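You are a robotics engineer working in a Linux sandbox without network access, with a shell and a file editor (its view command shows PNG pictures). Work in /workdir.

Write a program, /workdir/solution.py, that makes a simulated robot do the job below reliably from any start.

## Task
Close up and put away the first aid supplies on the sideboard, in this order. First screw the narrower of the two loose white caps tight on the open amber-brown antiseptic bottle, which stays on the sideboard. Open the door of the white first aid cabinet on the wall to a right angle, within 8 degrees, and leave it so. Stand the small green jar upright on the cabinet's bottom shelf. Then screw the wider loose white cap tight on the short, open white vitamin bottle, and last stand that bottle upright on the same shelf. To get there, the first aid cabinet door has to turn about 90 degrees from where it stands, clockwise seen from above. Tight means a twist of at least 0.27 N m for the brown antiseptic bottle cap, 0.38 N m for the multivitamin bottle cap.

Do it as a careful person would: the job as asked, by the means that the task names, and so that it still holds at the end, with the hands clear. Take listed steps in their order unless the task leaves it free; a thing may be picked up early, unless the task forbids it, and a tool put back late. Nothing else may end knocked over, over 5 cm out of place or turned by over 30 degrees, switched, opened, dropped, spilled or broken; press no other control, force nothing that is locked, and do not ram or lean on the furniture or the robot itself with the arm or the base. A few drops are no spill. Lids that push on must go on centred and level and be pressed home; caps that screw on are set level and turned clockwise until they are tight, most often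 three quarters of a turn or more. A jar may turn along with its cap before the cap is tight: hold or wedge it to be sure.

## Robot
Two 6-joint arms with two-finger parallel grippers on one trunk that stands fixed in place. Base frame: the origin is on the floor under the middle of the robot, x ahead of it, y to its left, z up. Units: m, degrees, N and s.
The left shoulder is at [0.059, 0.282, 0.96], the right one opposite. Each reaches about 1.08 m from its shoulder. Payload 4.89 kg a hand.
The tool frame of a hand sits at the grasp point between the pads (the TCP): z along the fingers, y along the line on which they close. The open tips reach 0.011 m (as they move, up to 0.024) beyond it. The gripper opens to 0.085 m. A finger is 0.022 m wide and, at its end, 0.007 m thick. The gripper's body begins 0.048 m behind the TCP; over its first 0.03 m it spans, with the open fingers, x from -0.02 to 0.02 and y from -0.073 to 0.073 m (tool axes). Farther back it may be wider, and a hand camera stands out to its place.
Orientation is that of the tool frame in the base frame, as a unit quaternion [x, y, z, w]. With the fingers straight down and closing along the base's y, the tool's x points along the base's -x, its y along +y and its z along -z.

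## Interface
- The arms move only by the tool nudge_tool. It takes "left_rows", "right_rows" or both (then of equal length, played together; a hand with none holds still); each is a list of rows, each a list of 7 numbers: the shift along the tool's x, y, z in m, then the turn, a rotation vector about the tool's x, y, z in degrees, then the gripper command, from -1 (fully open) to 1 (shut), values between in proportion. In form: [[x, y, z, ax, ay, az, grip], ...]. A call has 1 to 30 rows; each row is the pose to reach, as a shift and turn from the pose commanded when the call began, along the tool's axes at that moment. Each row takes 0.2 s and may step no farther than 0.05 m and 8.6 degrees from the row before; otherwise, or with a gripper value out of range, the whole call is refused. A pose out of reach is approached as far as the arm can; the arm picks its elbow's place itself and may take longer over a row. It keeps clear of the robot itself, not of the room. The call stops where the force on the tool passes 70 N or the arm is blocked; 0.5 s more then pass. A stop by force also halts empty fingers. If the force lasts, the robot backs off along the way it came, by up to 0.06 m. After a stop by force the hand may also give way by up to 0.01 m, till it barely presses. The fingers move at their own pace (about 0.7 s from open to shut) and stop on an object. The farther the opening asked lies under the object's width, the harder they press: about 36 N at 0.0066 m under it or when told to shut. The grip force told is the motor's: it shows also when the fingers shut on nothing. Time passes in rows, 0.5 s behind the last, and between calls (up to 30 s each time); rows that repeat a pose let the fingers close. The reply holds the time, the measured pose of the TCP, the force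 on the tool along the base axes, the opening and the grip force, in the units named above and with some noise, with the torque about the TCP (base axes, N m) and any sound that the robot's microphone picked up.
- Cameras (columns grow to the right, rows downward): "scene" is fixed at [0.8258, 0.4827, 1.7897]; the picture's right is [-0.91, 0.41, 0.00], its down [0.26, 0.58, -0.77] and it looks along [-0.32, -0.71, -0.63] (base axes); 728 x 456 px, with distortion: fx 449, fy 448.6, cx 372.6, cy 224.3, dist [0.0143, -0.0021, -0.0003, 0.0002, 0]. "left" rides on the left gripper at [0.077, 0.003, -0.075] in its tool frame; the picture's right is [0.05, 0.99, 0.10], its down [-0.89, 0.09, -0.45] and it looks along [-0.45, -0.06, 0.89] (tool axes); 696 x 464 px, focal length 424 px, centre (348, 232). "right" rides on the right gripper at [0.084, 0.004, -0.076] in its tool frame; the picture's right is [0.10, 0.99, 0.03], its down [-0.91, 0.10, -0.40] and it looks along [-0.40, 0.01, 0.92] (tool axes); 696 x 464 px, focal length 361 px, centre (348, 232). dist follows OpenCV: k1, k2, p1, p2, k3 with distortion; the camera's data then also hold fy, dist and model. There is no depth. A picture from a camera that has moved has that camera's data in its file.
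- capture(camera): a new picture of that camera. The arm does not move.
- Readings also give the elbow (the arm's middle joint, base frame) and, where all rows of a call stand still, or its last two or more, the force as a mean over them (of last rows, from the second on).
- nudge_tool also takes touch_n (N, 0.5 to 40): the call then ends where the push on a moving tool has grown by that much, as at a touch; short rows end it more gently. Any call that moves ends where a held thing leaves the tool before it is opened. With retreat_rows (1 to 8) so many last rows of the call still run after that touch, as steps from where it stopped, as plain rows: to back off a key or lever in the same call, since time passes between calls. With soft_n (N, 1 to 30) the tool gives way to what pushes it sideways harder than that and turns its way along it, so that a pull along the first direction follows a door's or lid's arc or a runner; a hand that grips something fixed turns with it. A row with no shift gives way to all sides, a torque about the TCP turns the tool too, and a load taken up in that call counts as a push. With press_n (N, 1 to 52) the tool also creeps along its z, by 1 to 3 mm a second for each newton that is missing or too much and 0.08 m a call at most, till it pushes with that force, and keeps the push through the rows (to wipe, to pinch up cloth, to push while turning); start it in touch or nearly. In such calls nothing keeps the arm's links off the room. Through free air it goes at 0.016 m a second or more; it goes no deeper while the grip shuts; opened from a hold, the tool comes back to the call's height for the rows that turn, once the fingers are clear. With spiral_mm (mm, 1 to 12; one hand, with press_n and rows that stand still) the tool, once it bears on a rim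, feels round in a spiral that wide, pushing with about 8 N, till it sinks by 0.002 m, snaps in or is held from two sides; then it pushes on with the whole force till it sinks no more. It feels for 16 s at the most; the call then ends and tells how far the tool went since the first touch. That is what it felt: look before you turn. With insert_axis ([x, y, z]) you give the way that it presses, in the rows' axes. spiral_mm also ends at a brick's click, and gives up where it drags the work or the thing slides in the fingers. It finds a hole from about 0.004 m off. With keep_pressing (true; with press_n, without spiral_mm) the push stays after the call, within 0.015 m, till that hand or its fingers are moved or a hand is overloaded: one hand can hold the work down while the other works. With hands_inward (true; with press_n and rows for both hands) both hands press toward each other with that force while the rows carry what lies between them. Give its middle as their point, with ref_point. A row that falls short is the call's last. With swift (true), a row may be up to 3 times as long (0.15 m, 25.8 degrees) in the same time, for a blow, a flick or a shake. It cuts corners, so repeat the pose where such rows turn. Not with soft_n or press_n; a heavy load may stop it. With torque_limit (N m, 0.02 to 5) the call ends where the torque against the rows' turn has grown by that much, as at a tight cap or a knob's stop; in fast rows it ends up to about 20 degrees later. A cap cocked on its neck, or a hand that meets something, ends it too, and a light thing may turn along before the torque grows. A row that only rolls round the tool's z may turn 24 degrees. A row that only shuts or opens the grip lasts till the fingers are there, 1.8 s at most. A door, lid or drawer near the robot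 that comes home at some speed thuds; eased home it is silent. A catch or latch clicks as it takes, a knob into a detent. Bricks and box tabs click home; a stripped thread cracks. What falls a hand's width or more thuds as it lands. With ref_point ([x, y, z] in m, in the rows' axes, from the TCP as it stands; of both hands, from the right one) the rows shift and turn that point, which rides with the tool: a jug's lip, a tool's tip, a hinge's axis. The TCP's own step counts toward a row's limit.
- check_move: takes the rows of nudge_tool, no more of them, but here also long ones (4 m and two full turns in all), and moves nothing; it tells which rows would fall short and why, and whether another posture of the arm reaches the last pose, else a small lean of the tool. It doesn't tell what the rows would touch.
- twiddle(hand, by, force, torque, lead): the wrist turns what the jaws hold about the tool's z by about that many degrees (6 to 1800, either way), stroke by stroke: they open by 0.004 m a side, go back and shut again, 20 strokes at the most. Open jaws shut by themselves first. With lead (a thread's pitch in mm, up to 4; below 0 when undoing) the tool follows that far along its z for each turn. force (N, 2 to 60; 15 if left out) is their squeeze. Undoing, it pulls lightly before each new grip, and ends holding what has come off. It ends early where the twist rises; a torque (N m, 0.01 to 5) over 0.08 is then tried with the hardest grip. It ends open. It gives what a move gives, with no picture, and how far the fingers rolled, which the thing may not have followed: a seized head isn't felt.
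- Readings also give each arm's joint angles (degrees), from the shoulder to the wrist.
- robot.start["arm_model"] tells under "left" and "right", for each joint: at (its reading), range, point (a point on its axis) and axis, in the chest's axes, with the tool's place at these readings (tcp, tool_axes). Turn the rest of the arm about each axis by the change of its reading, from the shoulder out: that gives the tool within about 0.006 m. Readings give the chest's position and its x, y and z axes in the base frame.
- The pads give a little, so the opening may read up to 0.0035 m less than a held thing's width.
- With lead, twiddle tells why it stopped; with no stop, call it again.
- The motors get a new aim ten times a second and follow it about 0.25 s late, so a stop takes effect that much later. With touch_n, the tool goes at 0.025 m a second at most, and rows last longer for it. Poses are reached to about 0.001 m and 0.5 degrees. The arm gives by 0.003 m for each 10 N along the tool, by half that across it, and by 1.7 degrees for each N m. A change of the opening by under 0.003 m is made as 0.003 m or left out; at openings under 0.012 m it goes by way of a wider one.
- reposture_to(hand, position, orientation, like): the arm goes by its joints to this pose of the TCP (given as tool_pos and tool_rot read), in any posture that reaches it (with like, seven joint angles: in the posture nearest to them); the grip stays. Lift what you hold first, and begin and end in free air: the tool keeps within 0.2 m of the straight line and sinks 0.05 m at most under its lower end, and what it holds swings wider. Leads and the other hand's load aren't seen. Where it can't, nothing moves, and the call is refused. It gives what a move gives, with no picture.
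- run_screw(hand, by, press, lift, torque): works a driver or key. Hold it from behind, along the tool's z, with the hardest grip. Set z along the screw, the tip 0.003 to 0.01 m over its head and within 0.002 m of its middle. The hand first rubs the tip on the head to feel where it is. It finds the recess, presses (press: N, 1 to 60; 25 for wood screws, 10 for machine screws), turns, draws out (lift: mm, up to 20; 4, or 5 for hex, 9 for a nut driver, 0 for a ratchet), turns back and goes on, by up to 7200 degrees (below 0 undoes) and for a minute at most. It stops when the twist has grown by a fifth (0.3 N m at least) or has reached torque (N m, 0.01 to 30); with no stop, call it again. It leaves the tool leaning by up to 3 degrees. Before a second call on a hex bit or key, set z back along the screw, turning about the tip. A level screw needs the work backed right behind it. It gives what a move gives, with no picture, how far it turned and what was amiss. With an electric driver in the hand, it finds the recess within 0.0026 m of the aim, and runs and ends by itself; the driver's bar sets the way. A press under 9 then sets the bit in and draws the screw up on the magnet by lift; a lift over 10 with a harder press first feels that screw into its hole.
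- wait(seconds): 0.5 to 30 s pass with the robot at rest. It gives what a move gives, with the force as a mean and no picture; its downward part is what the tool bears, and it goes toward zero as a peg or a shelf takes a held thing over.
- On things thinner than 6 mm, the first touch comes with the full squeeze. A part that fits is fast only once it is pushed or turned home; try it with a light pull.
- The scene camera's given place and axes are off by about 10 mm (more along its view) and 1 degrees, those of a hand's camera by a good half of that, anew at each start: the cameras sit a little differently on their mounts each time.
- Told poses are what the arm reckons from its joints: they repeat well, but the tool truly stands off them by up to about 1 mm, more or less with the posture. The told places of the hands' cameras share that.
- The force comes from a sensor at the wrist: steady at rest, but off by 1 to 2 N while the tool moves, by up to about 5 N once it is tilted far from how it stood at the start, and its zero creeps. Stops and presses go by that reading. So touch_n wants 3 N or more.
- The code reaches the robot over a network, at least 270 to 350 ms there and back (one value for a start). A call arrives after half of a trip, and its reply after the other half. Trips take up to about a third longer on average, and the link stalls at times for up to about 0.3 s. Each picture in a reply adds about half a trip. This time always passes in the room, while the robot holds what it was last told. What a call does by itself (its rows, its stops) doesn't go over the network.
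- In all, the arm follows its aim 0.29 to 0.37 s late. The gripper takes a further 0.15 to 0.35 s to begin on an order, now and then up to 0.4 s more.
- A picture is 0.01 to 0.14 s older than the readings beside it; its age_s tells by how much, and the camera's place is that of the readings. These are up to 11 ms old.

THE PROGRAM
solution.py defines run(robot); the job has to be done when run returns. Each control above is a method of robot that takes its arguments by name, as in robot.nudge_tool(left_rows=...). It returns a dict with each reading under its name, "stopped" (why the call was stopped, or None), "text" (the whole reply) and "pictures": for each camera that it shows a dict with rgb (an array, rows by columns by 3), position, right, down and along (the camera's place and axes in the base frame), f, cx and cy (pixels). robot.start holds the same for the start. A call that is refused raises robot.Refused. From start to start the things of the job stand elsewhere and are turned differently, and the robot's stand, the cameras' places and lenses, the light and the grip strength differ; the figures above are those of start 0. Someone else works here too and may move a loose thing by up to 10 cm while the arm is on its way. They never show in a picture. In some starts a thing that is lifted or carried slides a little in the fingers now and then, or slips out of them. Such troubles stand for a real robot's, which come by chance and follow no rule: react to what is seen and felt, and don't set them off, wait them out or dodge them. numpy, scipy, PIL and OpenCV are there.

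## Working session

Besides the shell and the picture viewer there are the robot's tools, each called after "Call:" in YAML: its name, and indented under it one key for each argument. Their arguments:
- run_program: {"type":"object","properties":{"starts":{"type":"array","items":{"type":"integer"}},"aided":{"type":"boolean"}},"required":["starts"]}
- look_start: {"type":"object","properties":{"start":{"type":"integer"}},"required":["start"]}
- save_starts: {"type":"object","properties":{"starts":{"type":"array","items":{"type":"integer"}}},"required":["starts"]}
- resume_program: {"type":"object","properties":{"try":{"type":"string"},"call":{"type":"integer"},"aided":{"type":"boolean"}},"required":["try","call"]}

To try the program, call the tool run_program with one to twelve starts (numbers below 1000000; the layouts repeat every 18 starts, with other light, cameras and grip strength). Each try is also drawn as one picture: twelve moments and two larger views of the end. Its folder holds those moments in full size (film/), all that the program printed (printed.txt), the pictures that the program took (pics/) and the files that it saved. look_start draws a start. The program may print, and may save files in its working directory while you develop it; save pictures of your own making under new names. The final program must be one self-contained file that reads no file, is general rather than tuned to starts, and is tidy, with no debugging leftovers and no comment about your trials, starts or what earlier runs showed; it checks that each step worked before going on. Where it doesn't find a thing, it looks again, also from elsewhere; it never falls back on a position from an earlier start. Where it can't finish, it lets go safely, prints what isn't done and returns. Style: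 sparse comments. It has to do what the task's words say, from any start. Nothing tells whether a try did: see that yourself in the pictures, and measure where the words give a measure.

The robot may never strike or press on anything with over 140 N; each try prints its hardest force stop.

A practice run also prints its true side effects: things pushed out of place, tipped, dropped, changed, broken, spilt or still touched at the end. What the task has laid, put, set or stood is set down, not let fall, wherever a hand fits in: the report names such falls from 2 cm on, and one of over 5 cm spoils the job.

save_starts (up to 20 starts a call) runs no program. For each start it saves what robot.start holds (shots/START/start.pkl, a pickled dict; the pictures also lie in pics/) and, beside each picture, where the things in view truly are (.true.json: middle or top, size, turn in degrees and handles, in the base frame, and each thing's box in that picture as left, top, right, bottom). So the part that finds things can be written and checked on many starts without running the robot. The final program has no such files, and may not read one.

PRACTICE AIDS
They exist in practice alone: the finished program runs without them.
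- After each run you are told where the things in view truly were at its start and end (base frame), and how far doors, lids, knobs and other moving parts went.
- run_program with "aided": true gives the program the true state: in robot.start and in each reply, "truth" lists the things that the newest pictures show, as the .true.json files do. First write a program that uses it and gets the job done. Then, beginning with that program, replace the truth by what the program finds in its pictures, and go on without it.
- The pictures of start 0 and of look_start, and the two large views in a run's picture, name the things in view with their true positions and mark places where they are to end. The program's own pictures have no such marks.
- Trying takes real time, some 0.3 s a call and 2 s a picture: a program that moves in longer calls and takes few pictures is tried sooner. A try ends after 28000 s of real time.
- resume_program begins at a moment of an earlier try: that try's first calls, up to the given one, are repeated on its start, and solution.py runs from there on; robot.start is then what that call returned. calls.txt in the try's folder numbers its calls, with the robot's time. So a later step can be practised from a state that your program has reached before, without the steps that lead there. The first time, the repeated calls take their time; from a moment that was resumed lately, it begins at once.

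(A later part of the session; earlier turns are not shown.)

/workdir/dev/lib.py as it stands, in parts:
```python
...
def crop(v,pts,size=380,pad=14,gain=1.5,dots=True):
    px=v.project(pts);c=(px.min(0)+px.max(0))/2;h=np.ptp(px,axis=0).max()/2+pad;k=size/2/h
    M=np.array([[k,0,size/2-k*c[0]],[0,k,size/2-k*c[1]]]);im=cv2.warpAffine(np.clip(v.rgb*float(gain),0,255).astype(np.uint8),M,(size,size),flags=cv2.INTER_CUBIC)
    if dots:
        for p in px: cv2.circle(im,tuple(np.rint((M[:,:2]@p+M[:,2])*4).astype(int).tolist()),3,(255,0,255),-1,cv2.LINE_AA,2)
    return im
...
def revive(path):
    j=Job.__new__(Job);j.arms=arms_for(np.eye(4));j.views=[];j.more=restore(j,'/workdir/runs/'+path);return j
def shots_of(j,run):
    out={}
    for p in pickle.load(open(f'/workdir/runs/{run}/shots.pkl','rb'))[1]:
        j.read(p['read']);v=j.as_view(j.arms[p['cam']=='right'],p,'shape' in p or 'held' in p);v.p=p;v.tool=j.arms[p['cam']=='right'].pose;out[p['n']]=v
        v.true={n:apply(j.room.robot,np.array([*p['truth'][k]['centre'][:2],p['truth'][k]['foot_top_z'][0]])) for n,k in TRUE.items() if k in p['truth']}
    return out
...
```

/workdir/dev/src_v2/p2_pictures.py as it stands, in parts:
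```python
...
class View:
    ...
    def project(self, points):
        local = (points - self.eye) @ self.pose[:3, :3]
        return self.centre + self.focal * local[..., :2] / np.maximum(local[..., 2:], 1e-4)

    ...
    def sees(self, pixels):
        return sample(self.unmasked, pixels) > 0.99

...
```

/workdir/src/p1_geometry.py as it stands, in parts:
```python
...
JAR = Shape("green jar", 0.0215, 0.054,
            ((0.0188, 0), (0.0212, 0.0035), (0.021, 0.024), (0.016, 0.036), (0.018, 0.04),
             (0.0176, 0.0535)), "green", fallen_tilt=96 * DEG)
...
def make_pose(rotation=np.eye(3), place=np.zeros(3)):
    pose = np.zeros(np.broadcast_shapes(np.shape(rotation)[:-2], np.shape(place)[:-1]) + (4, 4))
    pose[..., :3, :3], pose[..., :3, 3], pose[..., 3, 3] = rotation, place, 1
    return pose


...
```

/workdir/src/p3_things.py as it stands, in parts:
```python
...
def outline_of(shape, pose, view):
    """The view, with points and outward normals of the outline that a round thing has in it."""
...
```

```bash
cd /workdir && cat src/p4*.py
```

```text
# ---------------------------------------------------------------- planning

POSTURES = {(1, 1): 0, (-1, 1): 0.1, (1, -1): 1, (-1, -1): 1}
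YAWS = np.arange(-180, 180, 10) * DEG
STANDOFF, LIFT, EXTRA_MOVE, DOOR_TARGET = 0.07, 0.01, 2.5, 91 * DEG

# Ways to take each thing: (pitch of the hand in degrees, camera above or below, height, cost).
CAP_GRIPS = ((90, -1, 0.0025, 0), (80, -1, 0.0044, 0.4), (70, -1, 0.0062, 0.9), (55, -1, 0.0086, 2.0),
             (80, 1, 0.0044, 0.5), (70, 1, 0.0062, 1.0), (55, 1, 0.0086, 2.1),
             (45, 1, 0.0103, 4), (45, -1, 0.0103, 4))
BROWN_GRIPS = ((3, 1, 0.06, 0), (12, 1, 0.048, 0), (10, 1, 0.075, 0.3), (24, 1, 0.045, 0.2), (30, 1, 0.072, 0.5),
               (28, -1, 0.058, 0), (22, -1, 0.075, 0.2), (35, -1, 0.072, 0.2))
VITAMIN_GRIPS = ((8, 1, 0.05, 0), (15, 1, 0.04, 0), (25, 1, 0.045, 0.3), (28, -1, 0.051, 0.1),
                 (36, -1, 0.038, 0.1), (24, -1, 0.057, 0.4))
JAR_GRIPS = ((21, 1, 0.027, 0), (30, 1, 0.022, 0), (37, -1, 0.025, 0.1), (48, -1, 0.022, 0), (60, 1, 0.024, 0.2),
             (80, -1, 0.024, 0.2), (29, -1, 0.023, 0.3))
GRIPS = {BROWN: BROWN_GRIPS, BROWN_THREAD.closed: BROWN_GRIPS, NARROW_CAP: CAP_GRIPS, JAR: JAR_GRIPS,
         VITAMIN: VITAMIN_GRIPS, VITAMIN_THREAD.closed: (*VITAMIN_GRIPS, (15, 1, 0.09, 3)), WIDE_CAP: CAP_GRIPS}


@dataclass(frozen=True, eq=False)
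class Grip:
    """How a hand holds a thing. A state is the thing's foot and the hand's heading: x, y, z, yaw."""
    arm: Arm
    posture: tuple
    shape: Shape
    local: np.ndarray
    radius: float
    cost: float
    fallen: bool = False

    @property
    def opening(self):
        return round(2 * self.shape.radius + 0.014, 3)

    @cached_property
    def load(self):
        levels = np.linspace(0.006, self.shape.height - 0.003, int(self.shape.height / 0.03) + 2)
        centres = np.vstack([circle(self.shape.radius - 0.005, z, LOAD_RING) for z in levels])
        return np.column_stack([apply(np.linalg.inv(self.local), centres), np.full(len(centres), 0.007)])

    @property
    def stance(self):
        return self.shape.fallen if self.fallen else np.eye(4)

    def stance_in(self, state):
        return yaw_pose(state[3] * self.fallen) @ self.stance

    def placed(self, room, state):
        return room.with_thing(self.shape, state[:3], state[3] if self.fallen else None)

    def pose(self, states, back=0.0):
        held = yaw_pose(states[..., 3], states[..., :3]) @ self.stance
        return held @ self.local @ make_pose(place=-vector(0, 0, back))

    def joints(self, states, back=0.0):
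        return self.arm.inverse(self.pose(states, back), self.posture)

    def state(self, pose, near):
        held = pose @ np.linalg.inv(self.stance @ self.local)
        return np.append(held[:3, 3], near[3] + wrapped(np.arctan2(held[1, 0], held[0, 0]) - near[3]))


@dataclass(frozen=True)
class Move:
    """A thing is taken at `start`, carried along `path` and lowered to `goal`.

    Where it arrives in another posture, the joints of `change` replace the first leg of the path.
    """
    grip: Grip
    start: np.ndarray
    path: list
    goal: np.ndarray
    arrival: Grip = None
    change: list = None

    def legs(self, start):
        lift = ([start, self.path[0]], self.grip.joints)
        if self.change is None:
            return [lift, (self.path[:], self.grip.joints)]
        return [lift, (self.change, np.asarray), (self.path[1:], self.arrival.joints)]

    def undone(self, shape):
        return Move(replace(self.grip, shape=shape), self.goal, self.path[::-1], self.start)


@dataclass(frozen=True)
class Swing:
    """A hand moves the door by its knob or pushes its inside. A state is door angle and slant."""
    arm: Arm
    posture: tuple
    hinge: np.ndarray
    pushes: bool
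    roll: int

    def pose(self, states, back=0.0):
        angle, slant = states[..., 0], states[..., 1]
        if self.pushes:
            touch = vector(DOOR_THICKNESS + 0.011 * np.abs(np.sin(slant)) + 0.4 * back, 0.04 - DOOR_WIDTH, 0.06)
            at, behind = yaw_pose(slant + np.pi, touch), tip_reach(0) + 0.3 * back
        else:
            at, behind = yaw_pose(slant, KNOB + 0.005 * AHEAD), 0.015 + back
        hand = make_pose(np.column_stack([self.roll * LEFT, self.roll * UP, AHEAD]), vector(-behind, 0, 0))
        return yaw_pose(-angle, self.hinge) @ at @ hand

    def joints(self, states, back=0.0):
        return self.arm.inverse(self.pose(states, back), self.posture)

    @property
    def opening(self):
        return NARROW if self.pushes else 0.05


@lru_cache(None)
def grips_of(shape, arm, pinching=False):
    """The usual grips or, for a thing on its side, pinches with the fingertips at any slant."""
    grips, pinches = [], grid(range(-60, 61, 12), (1, -1), (0.22 * shape.height, 0.45 * shape.height), [0])
    for posture, (pitch, camera, height, cost) in itertools.product(POSTURES, pinches if pinching else GRIPS[shape]):
        z = vector(np.cos(pitch * DEG), 0, -np.sin(pitch * DEG))
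        x = camera * np.cross(z, LEFT)
        by_tips = pinching or shape in CAPS
        behind = tip_reach(2 * shape.radius) * z - 0.008 * z[0] ** 2 * AHEAD if by_tips else 0.007 * z
        local = make_pose(np.column_stack([x, np.cross(z, x), z]), height * UP - behind)
        radius = shape.radius_at(height + np.array([-0.006, 0])).max()
        grips.append(Grip(arm, posture, shape, local, radius, cost + POSTURES[posture]))
    return grips


def grips_for(shape, arms, pinching=False):
    return [grip for arm in arms for grip in grips_of(shape, arm, pinching)]


def headings(feet, yaws=YAWS):
    feet = np.reshape(feet, (-1, 3))
    return np.column_stack([np.repeat(feet, len(yaws), 0), np.tile(yaws, len(feet))])


def raised(states, by):
    return states + (0, 0, by, 0)


def way_in(goals, lift=LIFT):
    """States that lead from outside the cabinet to just over the goals."""
    inward = vector(np.cos(goals[..., 3]), np.sin(goals[..., 3]), 0) @ np.eye(3, 4)
    return np.linspace(raised(goals, lift) - 0.09 * inward, raised(goals, lift), 5)


def wrapped(angle):
    return (angle + np.pi) % (2 * np.pi) - np.pi


def strain(gaps, joints):
    """Cost of poses that are close to something or to a singularity; infinite where not free."""
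    cost = (3 * ramp(gaps, 0.02, 0.003) ** 2 + ramp(np.abs(joints[..., 4]), 25 * DEG, 12 * DEG)
            + ramp(joints[..., 2], 30 * DEG, 14 * DEG)
            + ramp(np.minimum(joints - JOINT_LOW, JOINT_HIGH - joints) - JOINT_RESERVE, 5 * DEG, 0).max(-1))
    return np.where(gaps > 0.003, cost, np.inf)


def run_strain(space, joints, door=None):
    """Strain of short runs of poses, which lie along the first axis."""
    gaps = np.where(np.abs(np.diff(joints, axis=0)).max((0, -1)) < 0.6, 1.0, -1.0)
    for row in joints:
        gaps = np.minimum(gaps, space.clearance(np.where(gaps[..., None] > 0.003, row, np.nan), door))
    return strain(gaps, joints).max(0)


def pairs(grip, starts, taking, goals, leaving, turn=None):
    """For each goal the cheapest start, with that turn between them if one is given: (cost, grip, start, goal)."""
    best, usable = np.argsort(taking)[:min(np.isfinite(taking).sum(), 300)], np.isfinite(leaving)
    if not len(best):
        return []
    starts, goals = starts[best], goals[usable]
    sweep = cdist(grip.joints(goals), grip.joints(starts), "chebyshev")
    total = (grip.cost + leaving[usable, None] + taking[best] + np.where(sweep < 2.4, 0.4 * sweep, np.inf)
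             + 2 * cdist(goals[:, :3], starts[:, :3]))
    if turn is not None:
        total[np.abs(wrapped(goals[:, 3:] - starts[:, 3] - turn)) > 6 * DEG] = np.inf
    starts = starts[total.argmin(1)]
    goals = np.column_stack([goals[:, :3], starts[:, 3] + wrapped(goals[:, 3] - starts[:, 3])])
    return [(cost, grip, start, goal) for cost, start, goal in zip(total.min(1), starts, goals) if cost < np.inf]


class Planner:
    """Works out how to do each step in a given room, with idle arms at rest.

    A plan is a list of shifts on the sideboard that prepare the step, and a list of the step's own moves.
    """

    def __init__(self, arms, room):
        self.arms, self.room = arms, room
        self.ease, self.shifts = lru_cache(self.ease), lru_cache(self.shifts)

    def within(self, room):
        return Planner(self.arms, room)

    def after(self, *moves):
        things = {**self.room.things, **{move.grip.shape: move.goal[:3] for move in moves}}
        return self.within(replace(self.room, things=things))

    def space(self, arm, width, room=None, beside=None, **options):
        other = self.arms[arm is self.arms[0]]
        return Space(arm, room or self.room, width, beside or other.balls(other.rest, tool_balls(NARROW)), **options)

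    def access(self, grip, states, beside=None):
        """Strain of bringing the open hand round a thing, or of drawing it back."""
        space = self.space(grip.arm, grip.opening, self.room.without(grip.shape), beside, low=True)
        return run_strain(space, grip.joints(states, np.linspace(0, STANDOFF, 4)[:, None]))

    def carrying(self, grip, beside=None):
        return self.space(grip.arm, 2 * grip.shape.radius, self.room.without(grip.shape), beside,
                          load=grip.load, low=True, lean=(180 if grip.fallen or grip.shape in CAPS else 70) * DEG)

    def reachable(self, hand, state, room=None, beside=None):
        space = self.space(hand.arm, hand.opening, room, beside)
        return joint_path(space, hand.arm.rest, hand.joints(state, STANDOFF), quick=True) is not None

    def lifted(self, grip, state, height, beside=None):
        """The state straight above another, as near to that height as there is room."""
        states = state + np.outer(np.linspace(LIFT, np.clip(height, LIFT, 0.1), 19), np.eye(4)[2])
        gaps = self.carrying(grip, beside).clearance(grip.joints(states))
        free = np.logical_and.accumulate(gaps > min(gaps[0] - 0.001, 0.014))
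        return states[-1 if free.all() else max(free.sum() - 3, 0)]

    def route(self, grip, start, goal, ending=None, beside=None):
        """A move that lifts the thing no higher than it must; else None."""
        if np.allclose(start, goal):
            free = self.reachable(grip, goal, grip.placed(self.room, goal))
            return Move(grip, start, [], goal) if free else None
        ending = ending or [raised(goal, LIFT)]
        lifted, last = self.lifted(grip, start, ending[0][2], beside), ending[0]
        for extra in (0, 0.04, 0.16):
            low = np.minimum.reduce([lifted, last, (0.04 - TABLE_DEPTH, 0.04, 1, 9)]) - (0, 0, 0, 0.9)
            high = np.maximum.reduce([lifted, last, (-0.1, 0.5, 0, -9)]) + (0, 0, extra, 0.9)
            search = Search(self.carrying(grip, beside), low, high, (1, 1, 1, 0.3), grip.joints)
            if path := search.path(lifted, last, (0.016, 0.007), 120):
                free = all(self.reachable(grip, end, grip.placed(self.room, end), beside) for end in (start, goal))
                return Move(grip, start, path + ending[1:], goal) if free else None
        return None

    def reposturing(self, grip, start, goal, ending, arrival):
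        """A move for a closed thing, during which it tilts or the arm changes its posture; else None."""
        lifted, space = self.lifted(grip, start, ending[0][2]), self.carrying(grip)
        change = first(joint_path(replace(space, low=False, lean=share * space.lean),
                                  grip.joints(lifted), arrival.joints(ending[0])) for share in (0.6, 1))
        if change and self.reachable(grip, start, grip.placed(self.room, start)):
            return Move(grip, start, [lifted] + ending, goal, arrival, change)
        return None

    def spots(self, shape):
        """States of a thing where it stands and at all free spots, with a cost for those near the edge."""
        feet = grid(np.arange(0.012 + shape.radius - TABLE_DEPTH, -0.15, 0.025), np.arange(0.04, 0.58, 0.03), [0])
        gaps = self.room.without(shape).loose_distance(feet[:, None] + vector(0, 0, [0.005, 0.05, 0.1]))
        states = headings(np.vstack([self.room.where(shape), feet[gaps.min(1) > shape.radius + 0.015]]))
        return states, 1.2 * ramp(np.minimum(states[:, 0] + TABLE_DEPTH, states[:, 1]) - shape.radius, 0.06, 0.01)

    def ease(self, shape):
        """The states at a thing's spots, and their strain for each grip."""
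        states, brink = self.spots(shape)
        return states, {grip: self.access(grip, states) + brink for grip in grips_for(shape, self.arms)}

    def shifts(self, shape):
        """For each free spot, the ways to bring a thing there."""
        (states, ease), ways = self.ease(shape), {}
        for grip, costs in ease.items():
            for option in pairs(grip, states[:len(YAWS)], costs[:len(YAWS)], states, costs):
                ways.setdefault(tuple(option[3][:3]), []).append(option)
        return ways

    def takings(self, shape, mover):
        """As `ease`, but with what it costs the planner `mover` to shift the thing to each spot first."""
        states, ease = self.ease(shape)
        extra = [min((option[0] for option in mover.shifts(shape).get(tuple(foot), [])), default=np.inf)
                 for foot in states[len(YAWS)::len(YAWS), :3]]
        extra = np.repeat(np.append(0, np.add(extra, EXTRA_MOVE)), len(YAWS))
        return states, {grip: costs + extra for grip, costs in ease.items()}

    def shift(self, shape, foot, turn=None):
        """A list of the move, if one is needed, that brings a thing to a place; None if none can."""
        if np.array_equal(foot, self.room.things[shape]):
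            return []
        starts, goals, options = headings(self.room.things[shape]), headings(foot), []
        for grip in grips_for(shape, self.arms):
            taking, leaving = self.access(grip, starts), self.access(grip, goals)
            options += cheapest(pairs(grip, starts, taking, goals, leaving, turn), 1)
        move = first(self.route(*option[1:]) for option in cheapest(options, 4))
        return move and [move]

    def returning(self, shape, trail):
        """The plan to bring a thing to the first within reach of these places, each with its turn."""
        moves = first(self.shift(shape, earlier[:3], earlier[3]) for earlier in trail)
        return moves and ([], moves)

    def righting(self, shape, lying):
        """The plan to stand up a thing that lies in this state, or else to lay it where that can be done."""
        return (lying is not None and self.tipping(shape, lying, False)) or self.tipping(shape, lying, True)

    def tipping(self, shape, lying, on_side):
        """The plan to set a thing upright or on its side. It lies in the state given or, with None, is upturned."""
        (goals, onward), fallen, options = self.spots(shape), lying is not None, []
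        starts = lying[None] if fallen else headings(self.room.where(shape))
        if on_side:
            next_starts = goals if fallen else goals + (0, 0, 0, np.pi)
            onward += np.min([self.access(replace(grip, fallen=True), next_starts) + POSTURES[grip.posture]
                              + standing.min() for grip, standing in self.ease(shape)[1].items()], 0)
        grips = [replace(grip, fallen=fallen) for grip in grips_for(shape, self.arms, fallen and on_side)]
        takings = {grip: self.access(grip, starts) + POSTURES[grip.posture] for grip in grips}
        easiest = cheapest([(taking.min(), grip) for grip, taking in takings.items()], 30)
        for (_, grip), posture in itertools.product(easiest, POSTURES):
            arrival = replace(grip, posture=posture, fallen=on_side)
            sweep = np.nan_to_num(cdist(arrival.joints(goals), grip.joints(starts), "chebyshev"))
            costs = (takings[grip] + (self.access(arrival, goals) + onward)[:, None] + sweep
                     + 2 * cdist(goals[:, :3], starts[:, :3]))
            goal, start = np.unravel_index(costs.argmin(), costs.shape)
            lopsided = abs((grip.stance - arrival.stance)[2] @ grip.local[:, 2])
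            cost = costs.min() + 3 * lopsided + (posture != grip.posture)
            options.append((cost, grip, starts[start], goals[goal], arrival))
        top = min(2.5 * shape.height, 0.08)
        move = first(self.reposturing(grip, start, goal, [self.lifted(arrival, goal, top), raised(goal, LIFT)], arrival)
                     for _, grip, start, goal, arrival in cheapest(options, 12))
        return move and ([], [move])

    def shelf_ease(self, shape):
        """States of a thing on the bottom shelf, and for each grip the strain of putting it there."""
        places = grid(shape.radius + np.array([0.031, 0.04]), np.arange(-0.32, -0.05, 0.0075), [SHELF_TOP])
        goals, ease = headings(self.room.hinge + places, np.arange(-54, 55, 6) * DEG), {}
        for grip in grips_for(shape, self.arms):
            release = self.access(grip, raised(goals, 0.002))
            joints = np.where(np.isfinite(release)[:, None], grip.joints(way_in(goals)), np.nan)
            ease[grip] = (release + run_strain(self.carrying(grip), joints)) / 2
        return goals, ease

    def entry(self, grip, goal):
        """The way into the cabinet, as high as there is room, in case the thing hangs low in the fingers."""
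        lifts = np.linspace(LIFT, 0.024, 5)
        ways = np.stack([way_in(goal, lift) for lift in lifts], 1)
        return list(ways[[0, -1], np.argmin(run_strain(self.carrying(grip), grip.joints(ways)) - 150 * lifts)])

    def shelving(self, shape, later=None, mover=None):
        """The plan to stand a thing on the bottom shelf, leaving a good place for a later one."""
        mover, options, crowding = mover or self, [], 0
        (starts, takings), (goals, ease) = self.takings(shape, mover), self.shelf_ease(shape)
        if later:
            others, costs = self.shelf_ease(later)
            costs = np.min([grip.cost + strains for grip, strains in costs.items()], 0)
            apart = np.abs(goals[:, 1:2] - others[:, 1])
            crowding = np.minimum((costs + np.interp(apart, (0, 0.075, 0.09), (50, 2, 0))).min(1), 50)
        for (arrival, leaving), variety in itertools.product(ease.items(), (0, 1, 1, 2)):
            leaving, spice = leaving + crowding, variety * (1 + 3 * RANDOM.random(len(starts)))
            options += cheapest(pairs(arrival, starts, takings[arrival] + spice, goals, leaving), 1)
            for grip, taking in takings.items():
                if grip.arm is arrival.arm and np.array_equal(grip.local, arrival.local):
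                    options.append((3 * EXTRA_MOVE + grip.cost + (taking + spice).min() + leaving.min(),
                                    grip, starts[(taking + spice).argmin()], goals[leaving.argmin()], arrival))
        for _, grip, start, goal, *arrival in cheapest(options, 16):
            ending = self.entry(*arrival or [grip], goal)
            move = (self.reposturing if arrival else self.route)(grip, start, goal, ending, *arrival)
            if move and (shifts := mover.shift(shape, start[:3])) is not None:
                return shifts, [move]
        return None

    def staging(self, shape, later):
        """The plan for the shelf with its shifts made now, before the open door is in their way."""
        return self.within(replace(self.room, door=DOOR_TARGET)).shelving(shape, later, self)

    def turning(self, thread, grip, foot, beside):
        """The best clockwise stroke round a bottle's axis: (cost, grip, start, end)."""
        states = headings(foot + thread.seat * UP)
        joints = grip.joints(states + np.outer([-0.003, 0, 0], np.eye(4)[2])[:, None], [[0], [0.03], [STANDOFF]])
        room = self.room.without(thread.cap)
        costs = run_strain(self.space(grip.arm, grip.opening, room, beside), joints)
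        steady = np.abs(joints[0] - np.roll(joints[0], -1, 0)).max(-1) < 0.6
        ahead = np.maximum.accumulate([np.roll(np.where(steady, costs, np.inf), k) for k in range(14)])
        totals = (ahead + 18 / np.arange(0.01, 14)[:, None])[3:]
        steps, best = np.unravel_index(totals.argmin(), totals.shape)
        end = states[best] - (0, 0, 0, (steps + 3) * (YAWS[1] - YAWS[0]))
        return totals.min() + 2 * grip.cost, grip, states[best], end

    def capping(self, thread):
        """The plan to bring a bottle where both hands have room, to fetch its cap if loose, and to turn it."""
        capped = thread.closed in self.room.things
        bottle = thread.closed if capped else thread.bottle
        states, takings = self.takings(bottle, self)
        holds = [option for options in self.shifts(bottle).values() for option in options]
        for grip, costs in takings.items():
            holds += [(cost + grip.cost, grip, state, state) for cost, state in zip(costs, states) if cost < np.inf]
        bare, feet = self.within(self.room.without(bottle)), states[::len(YAWS), :3]
        lying = None if capped else headings(self.room.where(thread.cap))
        over, fetchers, screwers, headroom = headings(feet + thread.seat * UP, YAWS[::4]), {}, {}, {}
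        for holder, screwer in (self.arms, self.arms[::-1]):
            grips = grips_of(thread.cap, screwer)
            fetchers[holder] = [grip for grip in grips if not capped and np.isfinite(bare.access(grip, lying)).any()]
            costs = np.array([3 * grip.cost + bare.access(grip, over).reshape(len(feet), -1).min(1) for grip in grips])
            for foot, cost in zip(feet, costs.T):
                screwers[holder, tuple(foot)] = [grips[k] for k in np.argsort(cost)[:8] if cost[k] < np.inf]
                headroom[holder, tuple(foot)] = cost.min() if capped or fetchers[holder] else np.inf
        holds = [(cost + headroom[grip.arm, tuple(goal[:3])] - 0.4 * RANDOM.gumbel(), cost, grip, start, goal)
                 for cost, grip, start, goal in holds]
        found = []
        for _, cost, hold, start, goal in cheapest(holds, 400):
            beside = hold.arm.balls(hold.joints(goal), tool_balls(2 * bottle.radius))
            turns = cheapest([bare.turning(thread, grip, goal[:3], beside)
                              for grip in screwers[hold.arm, tuple(goal[:3])]], 1)
            held, seats = self.within(self.room.with_thing(bottle, goal[:3])), headings(goal[:3] + thread.seat * UP)
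            fetches = [(0,)] if capped and turns else []
            for grip in fetchers[hold.arm] if turns else []:
                if np.isfinite(taking := held.access(grip, lying, beside)).any():
                    fetches += pairs(grip, lying, taking, seats, bare.access(grip, seats, beside))
            for fetch in cheapest(fetches, 1):
                found.append((cost + fetch[0] + turns[0][0], (hold, start, goal), fetch[1:], turns[0][1:], beside))
            if len(found) > 40:
                break
        return first(self.capping_moves(*option[1:]) for option in cheapest(found, 12))

    def capping_moves(self, hold, fetch, turn, beside):
        moves, (screw, begin, end) = [self.route(*hold)], turn
        if fetch and all(moves):
            grip, take, seat = fetch
            hover = grip.state(grip.pose(seat, STANDOFF), seat)
            moves.append(self.after(*moves).route(grip, take, seat, [hover], beside))
        if not all(moves) or not self.after(*moves).reachable(screw, begin, None, beside):
            return None
        shifts = self.shift(moves[0].grip.shape, moves[0].start[:3])
        return None if shifts is None else (shifts, moves + [Move(screw, begin, [], end)])

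    def swings(self, start, end):
        """Ways to turn the door from one angle towards another: (cost, swing, states)."""
        angles = np.linspace(start, end, int(abs(end - start) / (5 * DEG)) + 2)
        slants = np.arange(-70, 71, 7) * DEG
        states, options = grid(angles, slants).reshape(len(angles), -1, 2), []
        for arm, posture, pushes, roll in itertools.product(self.arms, POSTURES, (False, end > start > 0.3), (1, -1)):
            swing = Swing(arm, posture, self.room.hinge, pushes, roll)
            space, joints = self.space(arm, swing.opening), swing.joints(states)
            door = angles[:, None] + 2 * DEG * pushes
            along = (strain(space.clearance(joints, door), joints) + slants ** 2) / len(angles)
            if not np.isfinite(along[0]).any():
                continue
            ends = run_strain(space, swing.joints(states, np.linspace(0, STANDOFF, 4)[:, None, None]), door) / 3
            costs, paths = POSTURES[posture] + pushes + ends[0] + slants ** 2, states[0][:, None]
            for k in range(1, len(angles)):
                change = np.abs(slants[:, None] - slants)
                smooth = (np.abs(joints[k][:, None] - joints[k - 1]).max(-1) < 0.4) & (change < 8 * DEG)
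                totals = np.where(smooth, costs + 0.5 * change, np.inf)
                costs = totals.min(1) + along[k]
                paths = np.concatenate([paths[totals.argmin(1)], states[k][:, None]], 1)
                best = np.argmin(costs + ends[k])
                options.append((costs[best] + ends[k, best], swing, paths[best]))
        return cheapest(options, len(options))

    def opening(self, target):
        """The next swing of the door: all the way, or to where another swing can finish."""
        def usable(swing, states):
            return all(self.reachable(swing, state, replace(self.room, door=state[0])) for state in states[[0, -1]])

        @lru_cache(None)
        def finish(angle):
            whole = [option for option in self.swings(angle, target) if option[2][-1, 0] == target]
            return first(option for option in whole[:4] if usable(*option[1:])) or (np.inf,)

        if finish(self.room.door)[1:]:
            return finish(self.room.door)[1:]
        parts = [(cost + finish(states[-1, 0])[0], swing, states) for cost, swing, states
                 in self.swings(self.room.door, target) if len(states) % 2 and states[-1, 0] < target - 0.2]
        return first(option[1:] for option in cheapest(parts, 6) if usable(*option[1:]))


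def cheapest(options, count):
    return sorted((option for option in options if option[0] < np.inf), key=lambda option: option[0])[:count]


def first(results):
    return next(filter(None, results), None)
```

```bash
cd /workdir/dev && grep -n "class Shape" -A75 ../src/p1_geometry.py | cut -c1-150; cat > t80.py <<'EOF'
from lib import *
j=revive('071_start732/t101.pkl');S=shots_of(j,'071_start732');print(list(S))
k=revive('071_start732/k5.pkl');f0=k.room.things[JAR];f1=np.array([-.343,.366,0])
ims=[]
for n,v in S.items():
    f=f0 if n<=95 else f1
    if n>131: break
    _,pts,_=outline_of(JAR,make_pose(place=f),v)
    if len(pts) and v.sees(v.project(pts)).mean()>.7:
        im=crop(v,pts,size=250,gain=2.2,dots=False);cv2.putText(im,str(n),(4,16),0,.6,(255,255,0),1);ims.append(im)
print(len(ims))
while len(ims)%6: ims.append(ims[0]*0)
cv2.imwrite('/tmp/m.png',np.vstack([np.hstack(ims[i:i+6]) for i in range(0,len(ims),6)])[...,::-1])
EOF
python3 t80.py
```

```text
48:class Shape:
49-    """A round thing; its visible outline is given as (radius, height) from the foot upwards."""
50-    name: str
51-    radius: float
52-    height: float
53-    outline: tuple
54-    colour: str = "white"
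55-    coloured_from: float = 0.0
56-    fallen_tilt: float = 90 * DEG
57-    mouth_shows: bool = False
58-
59-    def radius_at(self, z):
60-        radii, heights = zip(*self.outline)
61-        return np.interp(z, heights, radii, left=0, right=0)
62-
63-    @cached_property
64-    def fallen(self):
65-        """Its pose when it lies across the origin with its top towards x."""
66-        return small_pose([0, 0, self.radius, 0, self.fallen_tilt, 0]) @ make_pose(place=-0.45 * self.height * UP)
67-
68-
69-@dataclass(frozen=True)
70-class Thread:
71-    """A cap for a bottle: the height at which it starts to bite and the twist that it needs."""
72-    cap: Shape
73-    bottle: Shape
74-    seat: float
75-    twist: float
76-
77-    def level(self, turned):
78-        return self.seat - PITCH * min(turned / (2 * np.pi), 1.5)
79-
80-    @cached_property
81-    def closed(self):
82-        home = self.seat - 1.1 * PITCH
83-        outline = [ring for ring in self.bottle.outline if ring[1] < home]
84-        outline += [(self.bottle.radius_at(home), home - 0.0002)]
85-        outline += [(radius, home + z) for radius, z in self.cap.outline]
86-        return replace(self.bottle, height=home + self.cap.height, outline=tuple(outline), mouth_shows=False)
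87-
88-
89-BROWN = Shape("antiseptic bottle", 0.025, 0.132,
90-              ((0.022, 0), (0.0253, 0.005), (0.0252, 0.085), (0.0228, 0.099), (0.0172, 0.108),
91-               (0.011, 0.1165), (0.0108, 0.132)), "amber", 0.075)
92-VITAMIN = Shape("vitamin bottle", 0.026, 0.096,
93-                ((0.0233, 0), (0.0265, 0.005), (0.0266, 0.06), (0.024, 0.069), (0.0192, 0.078),
94-                 (0.0192, 0.088)), "pale", mouth_shows=True)
95-JAR = Shape("green jar", 0.0215, 0.054,
96-            ((0.0188, 0), (0.0212, 0.0035), (0.021, 0.024), (0.016, 0.036), (0.018, 0.04),
97-             (0.0176, 0.0535)), "green", fallen_tilt=96 * DEG)
98-NARROW_CAP = Shape("narrow cap", 0.015, 0.016, ((0.015, 0), (0.0152, 0.016)))
99-WIDE_CAP = Shape("wide cap", 0.022, 0.018, ((0.022, 0), (0.0215, 0.016), (0.0205, 0.018)))
100-BROWN_THREAD, VITAMIN_THREAD = Thread(NARROW_CAP, BROWN, 0.123, 0.27), Thread(WIDE_CAP, VITAMIN, 0.0845, 0.38)
101-CAPS, PITCH = (NARROW_CAP, WIDE_CAP), 0.003
102-
103-
104-# ---------------------------------------------------------------- geometry
105-
106-def unit(v):
107-    return v / np.maximum(np.linalg.norm(v, axis=-1, keepdims=True), 1e-12)
108-
109-
110-def vector(x, y, z):
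111-    return np.stack(np.broadcast_arrays(x, y, z), -1).astype(float)
112-
113-
114-def make_pose(rotation=np.eye(3), place=np.zeros(3)):
115-    pose = np.zeros(np.broadcast_shapes(np.shape(rotation)[:-2], np.shape(place)[:-1]) + (4, 4))
116-    pose[..., :3, :3], pose[..., :3, 3], pose[..., 3, 3] = rotation, place, 1
117-    return pose
118-
119-
120-def yaw_pose(yaw, place=np.zeros(3)):
121-    c, s = np.cos(yaw), np.sin(yaw)
122-    return make_pose(np.stack([vector(c, s, 0), vector(-s, c, 0), vector(0 * c, 0, 1)], -1), place)
123-
[3, 5, 7, 9, 11, 14, 16, 18, 20, 22, 24, 34, 40, 46, 88, 90, 95, 108, 111, 113, 116, 118, 122, 124, 126, 128, 130, 142, 147, 156, 161, 168, 191, 202, 204]
22
```

View /tmp/m.png

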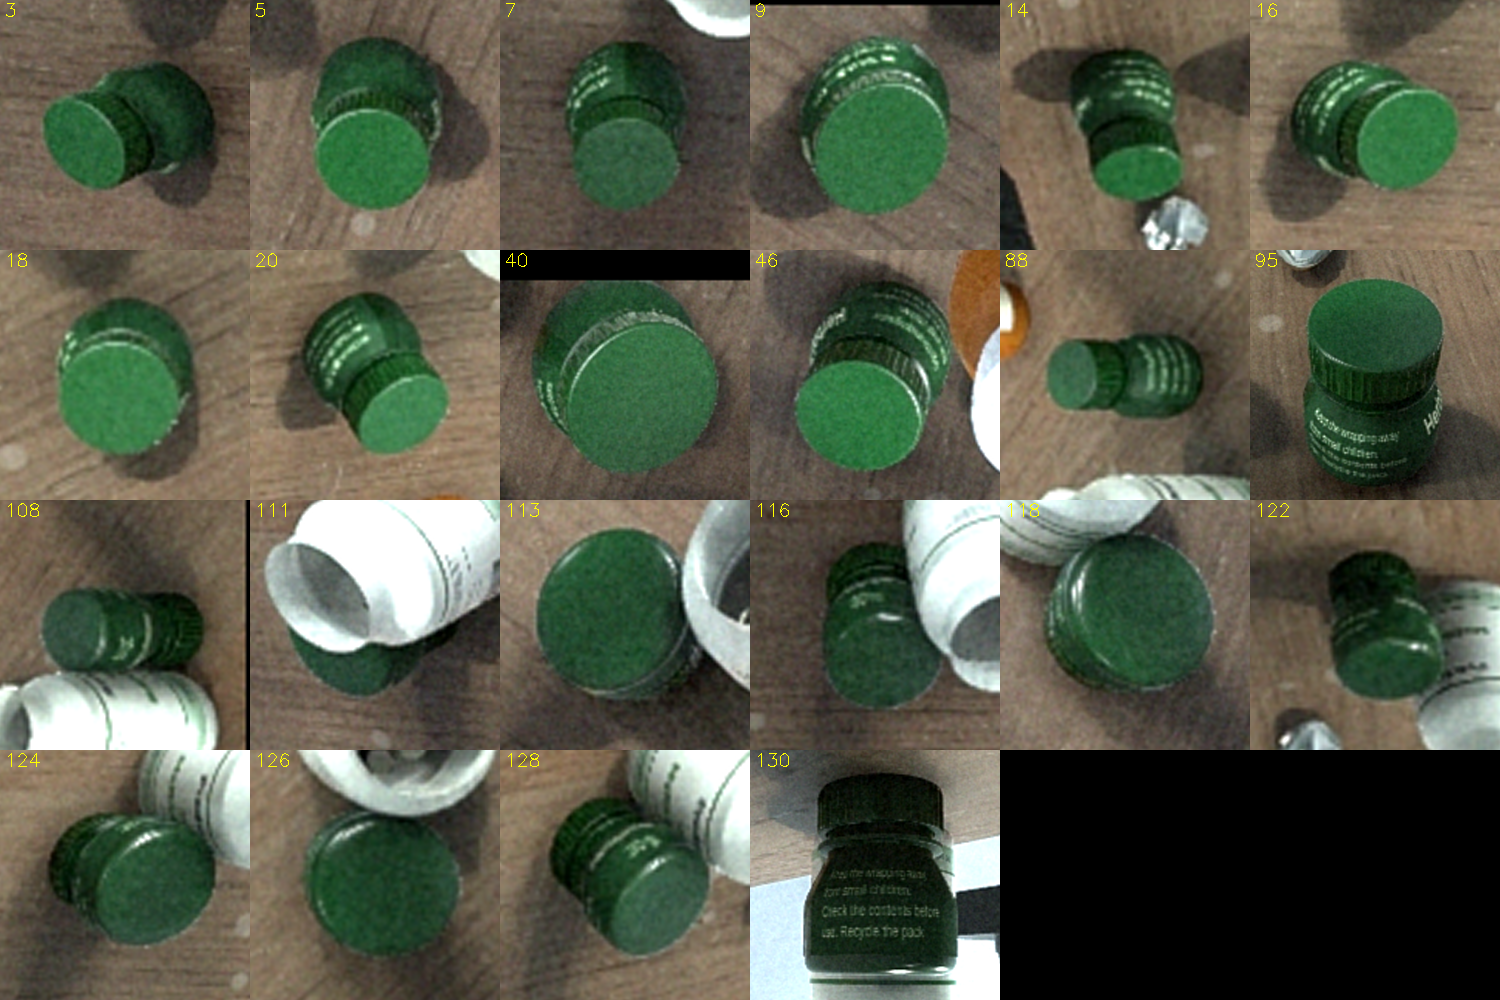

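```bash
cd /workdir && grep -n "class Room" -A90 src/p1_geometry.py | cut -c1-150; grep -n "def find_door_angle" -B32 -A28 src/p2_pictures.py; cat dev/h.py | head -80; cat dev/mk.sh dev/final.sh
```

```text
300:class Room:
301-    """What is known of the surroundings. Whatever has not been seen yet counts as blocked."""
302-    robot: np.ndarray
303-    hinge: np.ndarray = None
304-    door: float = 0.0
305-    clutter: np.ndarray = None
306-    things: dict = field(default_factory=dict)
307-    lying: dict = field(default_factory=dict)  # headings of the things that lie on their side
308-    shelf_boxes: tuple = ()
309-
310-    def where(self, shape):
311-        if shape not in self.things:
312-            raise Trouble(f"the {shape.name} is not to be seen")
313-        return self.things[shape]
314-
315-    def without(self, *shapes):
316-        return replace(self, things={s: p for s, p in self.things.items() if s not in shapes})
317-
318-    def with_thing(self, shape, foot, heading=None):
319-        return replace(self, things=self.things | {shape: np.asarray(foot, float)}, lying=self.lying | {shape: heading})
320-
321-    @cached_property
322-    def posts(self):
323-        """Foot, radius and height of upright posts that cover the things."""
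324-        posts = []
325-        for shape, foot in self.things.items():
326-            if self.lying.get(shape) is None:
327-                posts.append((foot, shape.radius, shape.height))
328-            else:
329-                parts = apply(yaw_pose(self.lying[shape], foot), shape.height * vector([-0.3, 0, 0.4], 0, 0))
330-                posts += [(part, shape.radius, 2 * shape.radius) for part in parts]
331-        return posts
332-
333-    @cached_property
334-    def boxes(self):
335-        seen_to = 0 if self.clutter is None else FIELD_CORNER[1] + CELL * FIELD_CELLS[1] - 0.06
336-        boxes = [((0, -9, -9), (9, 9, 9)),
337-                 ((-TABLE_DEPTH - 0.025, 0, -9), (0, TABLE_LENGTH, -0.06)),
338-                 ((-TABLE_DEPTH, seen_to, 0), (0, TABLE_LENGTH, TALLEST_CLUTTER))]
339-        if self.hinge is None:
340-            return boxes + [((-0.2, -9, TALLEST_CLUTTER), (0, 9, 9))]
341-        front, wide, high = DOOR_THICKNESS, DOOR_WIDTH + 0.002, DOOR_HEIGHT + 0.002
342-        carcass = [((front, -wide, -0.002), (1, 0.002, SHELF_TOP)),
343-                   ((front, -wide, SHELF_TOP + SHELF_ROOM), (1, 0.002, high)),
344-                   ((front, -wide, 0), (1, PANEL - wide, high)),
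345-                   ((front, -2 * PANEL, 0), (1, 0.002, high)), *self.shelf_boxes]
346-        return boxes + [(self.hinge + low, self.hinge + top) for low, top in carcass]
347-
348-    def door_distance(self, points, angle, knob=True):
349-        local = apply(yaw_pose(angle), points - self.hinge)
350-        gap = box_distance(local, (0, -DOOR_WIDTH, 0), (DOOR_THICKNESS, 0, DOOR_HEIGHT))
351-        return np.minimum(gap, np.linalg.norm(local - KNOB, axis=-1) - 0.018) if knob else gap
352-
353-    def door_balls(self):
354-        centres = grid([DOOR_THICKNESS / 2], np.linspace(0.01 - DOOR_WIDTH, 0, 16), np.linspace(0.01, 0.25, 11))
355-        return apply(yaw_pose(-self.door, self.hinge), centres), np.full(len(centres), 0.018)
356-
357-    def loose_distance(self, points):
358-        gaps = [post_distance(points, foot, radius, height + 0.004) for foot, radius, height in self.posts]
359-        if self.clutter is not None:
360-            index = (points - FIELD_CORNER) / CELL
361-            inside = np.clip(index, 0, np.array(FIELD_CELLS) - 1)
362-            near = self.clutter[tuple(np.moveaxis(np.rint(inside).astype(int), -1, 0))]
363-            gaps.append(near + 0.7 * CELL * np.abs(index - inside).max(-1))
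364-        return np.minimum.reduce(gaps + [np.ones(points.shape[:-1])])
365-
366-    def fixed_distance(self, points):
367-        return np.minimum.reduce([box_distance(points, *box) for box in self.boxes])
368-
369-    def trunk_distance(self, points):
370-        local = apply(np.linalg.inv(self.robot), points)
371-        return np.minimum.reduce([box_distance(local, (-0.15, -0.57, 0), (0.15, 0.57, 0.8)),
372-                                  post_distance(local, (-0.1, 0, 0.8), 0.04, 0.75),
373-                                  box_distance(local, (-0.13, -0.11, 1.45), (0.05, 0.11, 1.64))])
374-
375-
376-@dataclass(frozen=True)
377-class Space:
378-    """The room as one arm meets it.
379-
380-    `low` is for hands whose grip keeps them off the sideboard; a load may tilt as far as `lean`.
381-    """
382-    arm: Arm
383-    room: Room
384-    width: float
385-    other: tuple
386-    load: np.ndarray = None
387-    low: bool = False
388-    lean: float = np.pi
389-
390-    def clearance(self, joints, door=None):
256-        aside = unit(np.cross(eye - KNOB, UP))
257-        rim = circle(1, 0, 60)[:, :2] @ [aside, unit(np.cross(eye - KNOB, aside))]
258-        points, normals = np.vstack([points, KNOB + KNOB_RADIUS * rim]), np.vstack([normals, rim])
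259-    return view, apply(pose, points), normals @ pose[:3, :3].T
260-
261-
262-def find_cabinet(views):
263-    """Foot of the hinge of the shut door that bears the green lettering."""
264-    spots = grid([-CABINET_DEPTH], np.linspace(-0.5, 1.5, 500), np.linspace(0.4, 1.2, 200)).reshape(500, 200, 3)
265-    green, seen = 0, 0.1
266-    for view in views:
267-        tint = view.tones[..., 1] + view.tones[..., 2]
268-        pixels = view.project(spots)
269-        green = green + sample(ramp(cv2.blur(tint, (41, 41)) - tint, 0.06, 0.16), pixels) * view.sees(pixels)
270-        seen = seen + view.sees(pixels)
271-    band = ndimage.uniform_filter(green / seen, (47, 7)) - ndimage.uniform_filter(green / seen, (47, 35))
272-    if band.max() < 0.06:
273-        raise Trouble("the first aid cabinet is not in sight")
274-    hinge = spots.reshape(-1, 3)[band.argmax()] - LETTERING
275-    outlines = [door_outline(hinge, 0, view) for view in views]
276-
277-    def score(tries):
278-        return sum(edge_score(view, points + tries[:, None], normals).sum(1) for view, points, normals in outlines)
279-
280-    hinge = hinge + scan(score, np.zeros(3), ((0, 0.06, 0.01), 0.001))
281-    shift, agreement = fit_edges([door_outline(hinge, 0, view) for view in views], lambda _: np.eye(3)[1:])
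282-    DEBUG.append((band.max() * 100, agreement, spots.reshape(-1, 3)[band.argmax()] - LETTERING))
283-    if agreement < 0.3:
284-        raise Trouble("the cabinet's outline is unclear")
285-    return hinge + (0, *shift)
286-
287-
288:def find_door_angle(view, hinge, expected):
289-    """Angle at which the door's free edges show. A shut door is told from the carcass by its knob."""
290-    edges, knob, near = slice(120), slice(160, None), max(expected, 14 * DEG)
291-    for low, high, part in ((near - 6 * DEG, near + 6 * DEG, edges), (8 * DEG, 106 * DEG, edges), (0, 8 * DEG, knob)):
292-        angles = np.arange(low, high, 0.2 * DEG)
293-        outlines = [(view, points[part], normals[part])
294-                    for _, points, normals in (door_outline(hinge, angle, view) for angle in angles)]
295-        best = np.argmax([edge_score(*outline).sum() for outline in outlines])
296-        offset, strength, pixel = edge_offsets(*outlines[best])
297-        agrees = ramp(np.nan_to_num(strength), 0.03, 0.1) * (np.abs(offset) < 2.5 * pixel)
298-        if agrees.sum() > 0.55 * (np.isfinite(strength).sum() + 10):
299-            return angles[best]
300-    raise Trouble("the door's outline is unclear")
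301-
302-
303-def shelf_contents(view, hinge):
304-    """Boxes round the stretches of the bottom shelf that show coloured things or are not in view."""
305-    across = np.arange(2 * PANEL - DOOR_WIDTH, 0, 0.002)
306-    pixels = view.project(hinge + vector(0.06, across[:, None], np.arange(0.025, 0.09, 0.002)))
307-    seen, tint = view.sees(pixels), sample(cv2.blur(view.tones, (3, 3)), pixels)[..., 1:]
308-    if seen.mean() < 0.5:
309-        raise Trouble("the bottom shelf is not in view")
310-    coloured = seen & (np.linalg.norm(tint - np.median(tint[seen], 0), axis=-1) > 0.2)
311-    taken = ndimage.binary_dilation((coloured.mean(1) > 0.1) | (seen.mean(1) < 0.3), iterations=2)
312-    return tuple(((0.05, across[part.start], 0), (1, across[part.stop - 1], 0.125))
313-                 for part, in ndimage.find_objects(ndimage.label(taken)[0]))

import pickle,time,traceback,io,glob,os
np.set_printoptions(precision=4,suppress=True,linewidth=200)
TRUE={BROWN.name:'brown antiseptic bottle',VITAMIN.name:'multivitamin bottle',JAR.name:'green balm jar',NARROW_CAP.name:'brown antiseptic bottle cap',WIDE_CAP.name:'multivitamin bottle cap'}
STD=('tool_pos','tool_rot','_force','_torque','_width','joint angles','elbow','chest','pictures','text','truth','clock','joints allow','so far','stopped in row','mean force')
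class Tap:
    def __init__(s,r): s.r=r;s.start=r.start;s.Refused=r.Refused;s.truth={};s.shots=[];s.last=r.start;s.note(r.start);s.n=0;s.loud=False;s.calls={}
    def note(s,o):
        t=o.get('truth') or []
        for x in (t['things'] if isinstance(t,dict) else t): s.truth[x['name']]=x
        if 'left_tool_pos' in o: s.last=o
        return o
    def __getattr__(s,k):
        f=getattr(s.r,k)
        def g(**a):
            try: o=s.note(f(**a))
            except s.Refused as e: say('# after',s.n,'REFUSED',k,np.round(a.get('like',0)),str(e)[:300],loud=True);raise
            s.n+=1;s.calls[s.n]=(k,a,{q:v for q,v in o.items() if q not in('pictures','text','truth')});x={q:str(v).split('; the commanded')[0] for q,v in o.items() if v is not None and not any(w in q for w in STD)}
            if x and (s.loud or not any(w in x.get('stopped','') for w in('as was asked','it sank and','amount asked')) or len(x)>1+('it sank' in x['stopped'])): say('#',s.n,k,x,loud=True)
            return o
        return g
    def capture(s,camera):
        s.n+=1;o=s.note(s.r.capture(camera=camera));p=dict(o['pictures'][camera]);p.update(n=s.n,cam=camera,read={k:v for k,v in s.last.items() if k not in('pictures','text','truth','arm_model')},truth=dict(s.truth));s.shots.append(p);return o
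    def save(s):
        pickle.dump((dict(s.start),s.shots),open('shots.pkl','wb'));pickle.dump(s.calls,open('rec.pkl','wb'));open('log.txt','w').write('\n'.join(LOG)+'\n')
def true_foot(job,shape):
    t=job.robot.truth.get(TRUE[shape.name])
    if t: return apply(job.room.robot,np.array([*t['centre'][:2],t['foot_top_z'][0]])),t.get('tilt'),t.get('yaw')
    return np.full(3,np.nan),None,None
LOG=[]
def say(*a,loud=False):
    t=' '.join(' '.join(str(x).split()) for x in a);LOG.append(t)
    if loud: print(t[:160])
def NOTE(kind,*a):
    if kind=='sight':
        job,view,shape,pose,agr,foot=a;tf,tilt,_=true_foot(job,shape);job.robot.shots[-1].update(shape=shape.name,foot=foot,closed=shape.height)
        wood=max(colour_score([view],replace(s,colour='wood',coloured_from=0),f[None])[0][0] for s,f in job.room.things.items())
        say(f'sight #{job.robot.n} {shape.name} agr {agr:.2f} wood {wood:.2f} off',((pose[:3,3]-foot)*1e3).round(1),'err',((pose[:3,3]-tf)*1e3).round(1),tilt)
    elif kind=='trouble': say('TROUBLE #',a[0].robot.n,str(a[1])[:200],loud=True);keep(a[0],f't{a[0].robot.n}')
    elif kind=='things': say('things',[(s.name[:4],(f*1e3).round().astype(int).tolist(),) for s,f in a[0].room.things.items()])
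    elif kind=='held':
        job,g=a
        if not job.robot.truth: return say('held #',job.robot.n,g.arm.width)
        job.capture(g.arm);job.robot.shots[-1].update(held=g.shape.name,closed=g.shape.height,local=g.local);tf,tilt,_=true_foot(job,g.shape)
        say('held #',job.robot.n,(apply(g.local@np.linalg.inv(g.arm.pose),tf)*1e3).round(1),tilt,g.arm.width)
    elif kind=='plan': say('plan',ps(a[0]))
    else: say(kind,*a)
def gs(g):
    z=g.local[:3,2];return f"{g.arm.name[0]}{tuple(g.posture)} p{round(np.arcsin(-z[2])/DEG)}{'+' if g.local[1,1]<0 else '-'}"
def lean(m): return '' if m.change is None else ' lean%d'%max(np.arccos((m.grip.arm.forward(np.linspace(a,b,30))@np.linalg.inv(m.grip.local))[:,2,2].clip(-1,1)).max()/DEG for a,b in zip(m.change,m.change[1:]))
def ms(m): return f"{gs(m.grip)}{lean(m)} y{round(m.start[3]/DEG)}>{round(m.goal[3]/DEG)} {m.goal[:2].round(2)} d{np.linalg.norm((m.goal-m.start)[:2]):.2f}"
def ps(p): return 'NONE' if p is None else ' | '.join(['S:'+ms(m) for m in p[0]]+[ms(m) for m in p[1]])
SHAPES={'B':BROWN,'V':VITAMIN,'J':JAR,'n':NARROW_CAP,'w':WIDE_CAP,'Bc':BROWN_THREAD.closed,'Vc':VITAMIN_THREAD.closed}
def keep(job,name,**more):
    class P(pickle.Pickler):
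        def persistent_id(s,o):
            if isinstance(o,Shape): return 'S'+[k for k,v in SHAPES.items() if v==o][0]
            if isinstance(o,Thread): return 'CBROWN_THREAD' if o==BROWN_THREAD else 'CVITAMIN_THREAD'
            if isinstance(o,Arm): return 'A'+o.name
            if isinstance(o,type) and o in (Room,Grip,Move,Swing): return 'C'+o.__name__
    room=replace(job.room,clutter=None if job.room.clutter is None else np.packbits(job.room.clutter<0))
    with open(name+'.pkl','wb') as f: P(f).dump(dict(room=room,arms=[dict(a.__dict__) for a in job.arms],job={k:v for k,v in job.__dict__.items() if k not in('robot','arms','views','room','play')},more=more))
    say('kept',name,'call',job.robot.n,'t',round(job.robot.last['clock']))
def restore(job,path):
    class U(pickle.Unpickler):
        def persistent_load(s,k): return SHAPES[k[1:]] if k[0]=='S' else job.arms[k=='Aright'] if k[0]=='A' else globals()[k[1:]]
    d=U(open(path,'rb')).load();r=d['room'];r.__dict__.setdefault('lying',{});job.__dict__.update(d['job'])
    job.room=replace(r,clutter=None if r.clutter is None else distance_field(np.unpackbits(r.clutter)[:np.prod(FIELD_CELLS)].reshape(FIELD_CELLS).astype(bool)))
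    for a,x in zip(job.arms,d['arms']): a.__dict__.update(x)
    return d['more']
def resumed(robot,path):
    robot=Tap(robot);j=Job.__new__(Job);j.robot=robot;j.arms=[Arm('left',[.06,.42,.96]),Arm('right',[.06,-.42,.96])];j.views=[]
    more=restore(j,'/workdir/runs/'+path);j.read(robot.start);return robot,j,more
def let_go_at(j,*whens):
    "test only: let go of the load once at each of these conditions on the tool's place"
    whens=list(whens);play=j.play
    def dropping(arm,poses,**o):
        poses=np.array(poses);hit=[k for k,p in enumerate(poses) if whens and whens[0](*p[:3,3],arm.width)]
        if not(hit and len(poses)>1 and arm.width>arm.opening+.003 and j.robot.last[arm.name+'_finger_force']>20): return play(arm,poses,**o)
        whens.pop(0);play(arm,poses[:hit[0]+1],**o);was=arm.opening
#!/bin/bash
# usage: mk.sh RUN/state.pkl firststep laststep 'python prelude'
cat > /workdir/dev/e11.py <<F

def run(robot):
    robot,j,more=resumed(robot,'$1');ok='FAILED';k=None
    for a,v in dict(dropped=set(),tours=1).items(): j.__dict__.setdefault(a,v)
    try:
        $4
        for k,(name,step) in list(enumerate(j.steps()))[$2:$3+1]:
            j.attempt(step);keep(j,f'k{k}')
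        ok='DONE'
    except Exception: LOG.append(traceback.format_exc());print(''.join(traceback.format_exc().splitlines(True)[-1:]))
    finally: robot.save()
    print(ok,k,'cpu',round(time.process_time()))
F
/workdir/dev/build.sh dev/h.py dev/e11.py
#!/bin/bash
cd /workdir && python3 - <<'P'
import glob,re
s=''.join(open(f).read() for f in sorted(glob.glob('src/p*.py')))
s=s.replace('\n\nDEBUG = []\n','')
s=''.join(l for l in s.splitlines(True) if not re.match(r'\s*(NOTE\(|DEBUG\.)',l))
s=s.replace('self.robot.Refused) as trouble:','self.robot.Refused):')
open('solution.py','w').write(s)
P
python3 -m py_compile solution.py && wc -l solution.py
```

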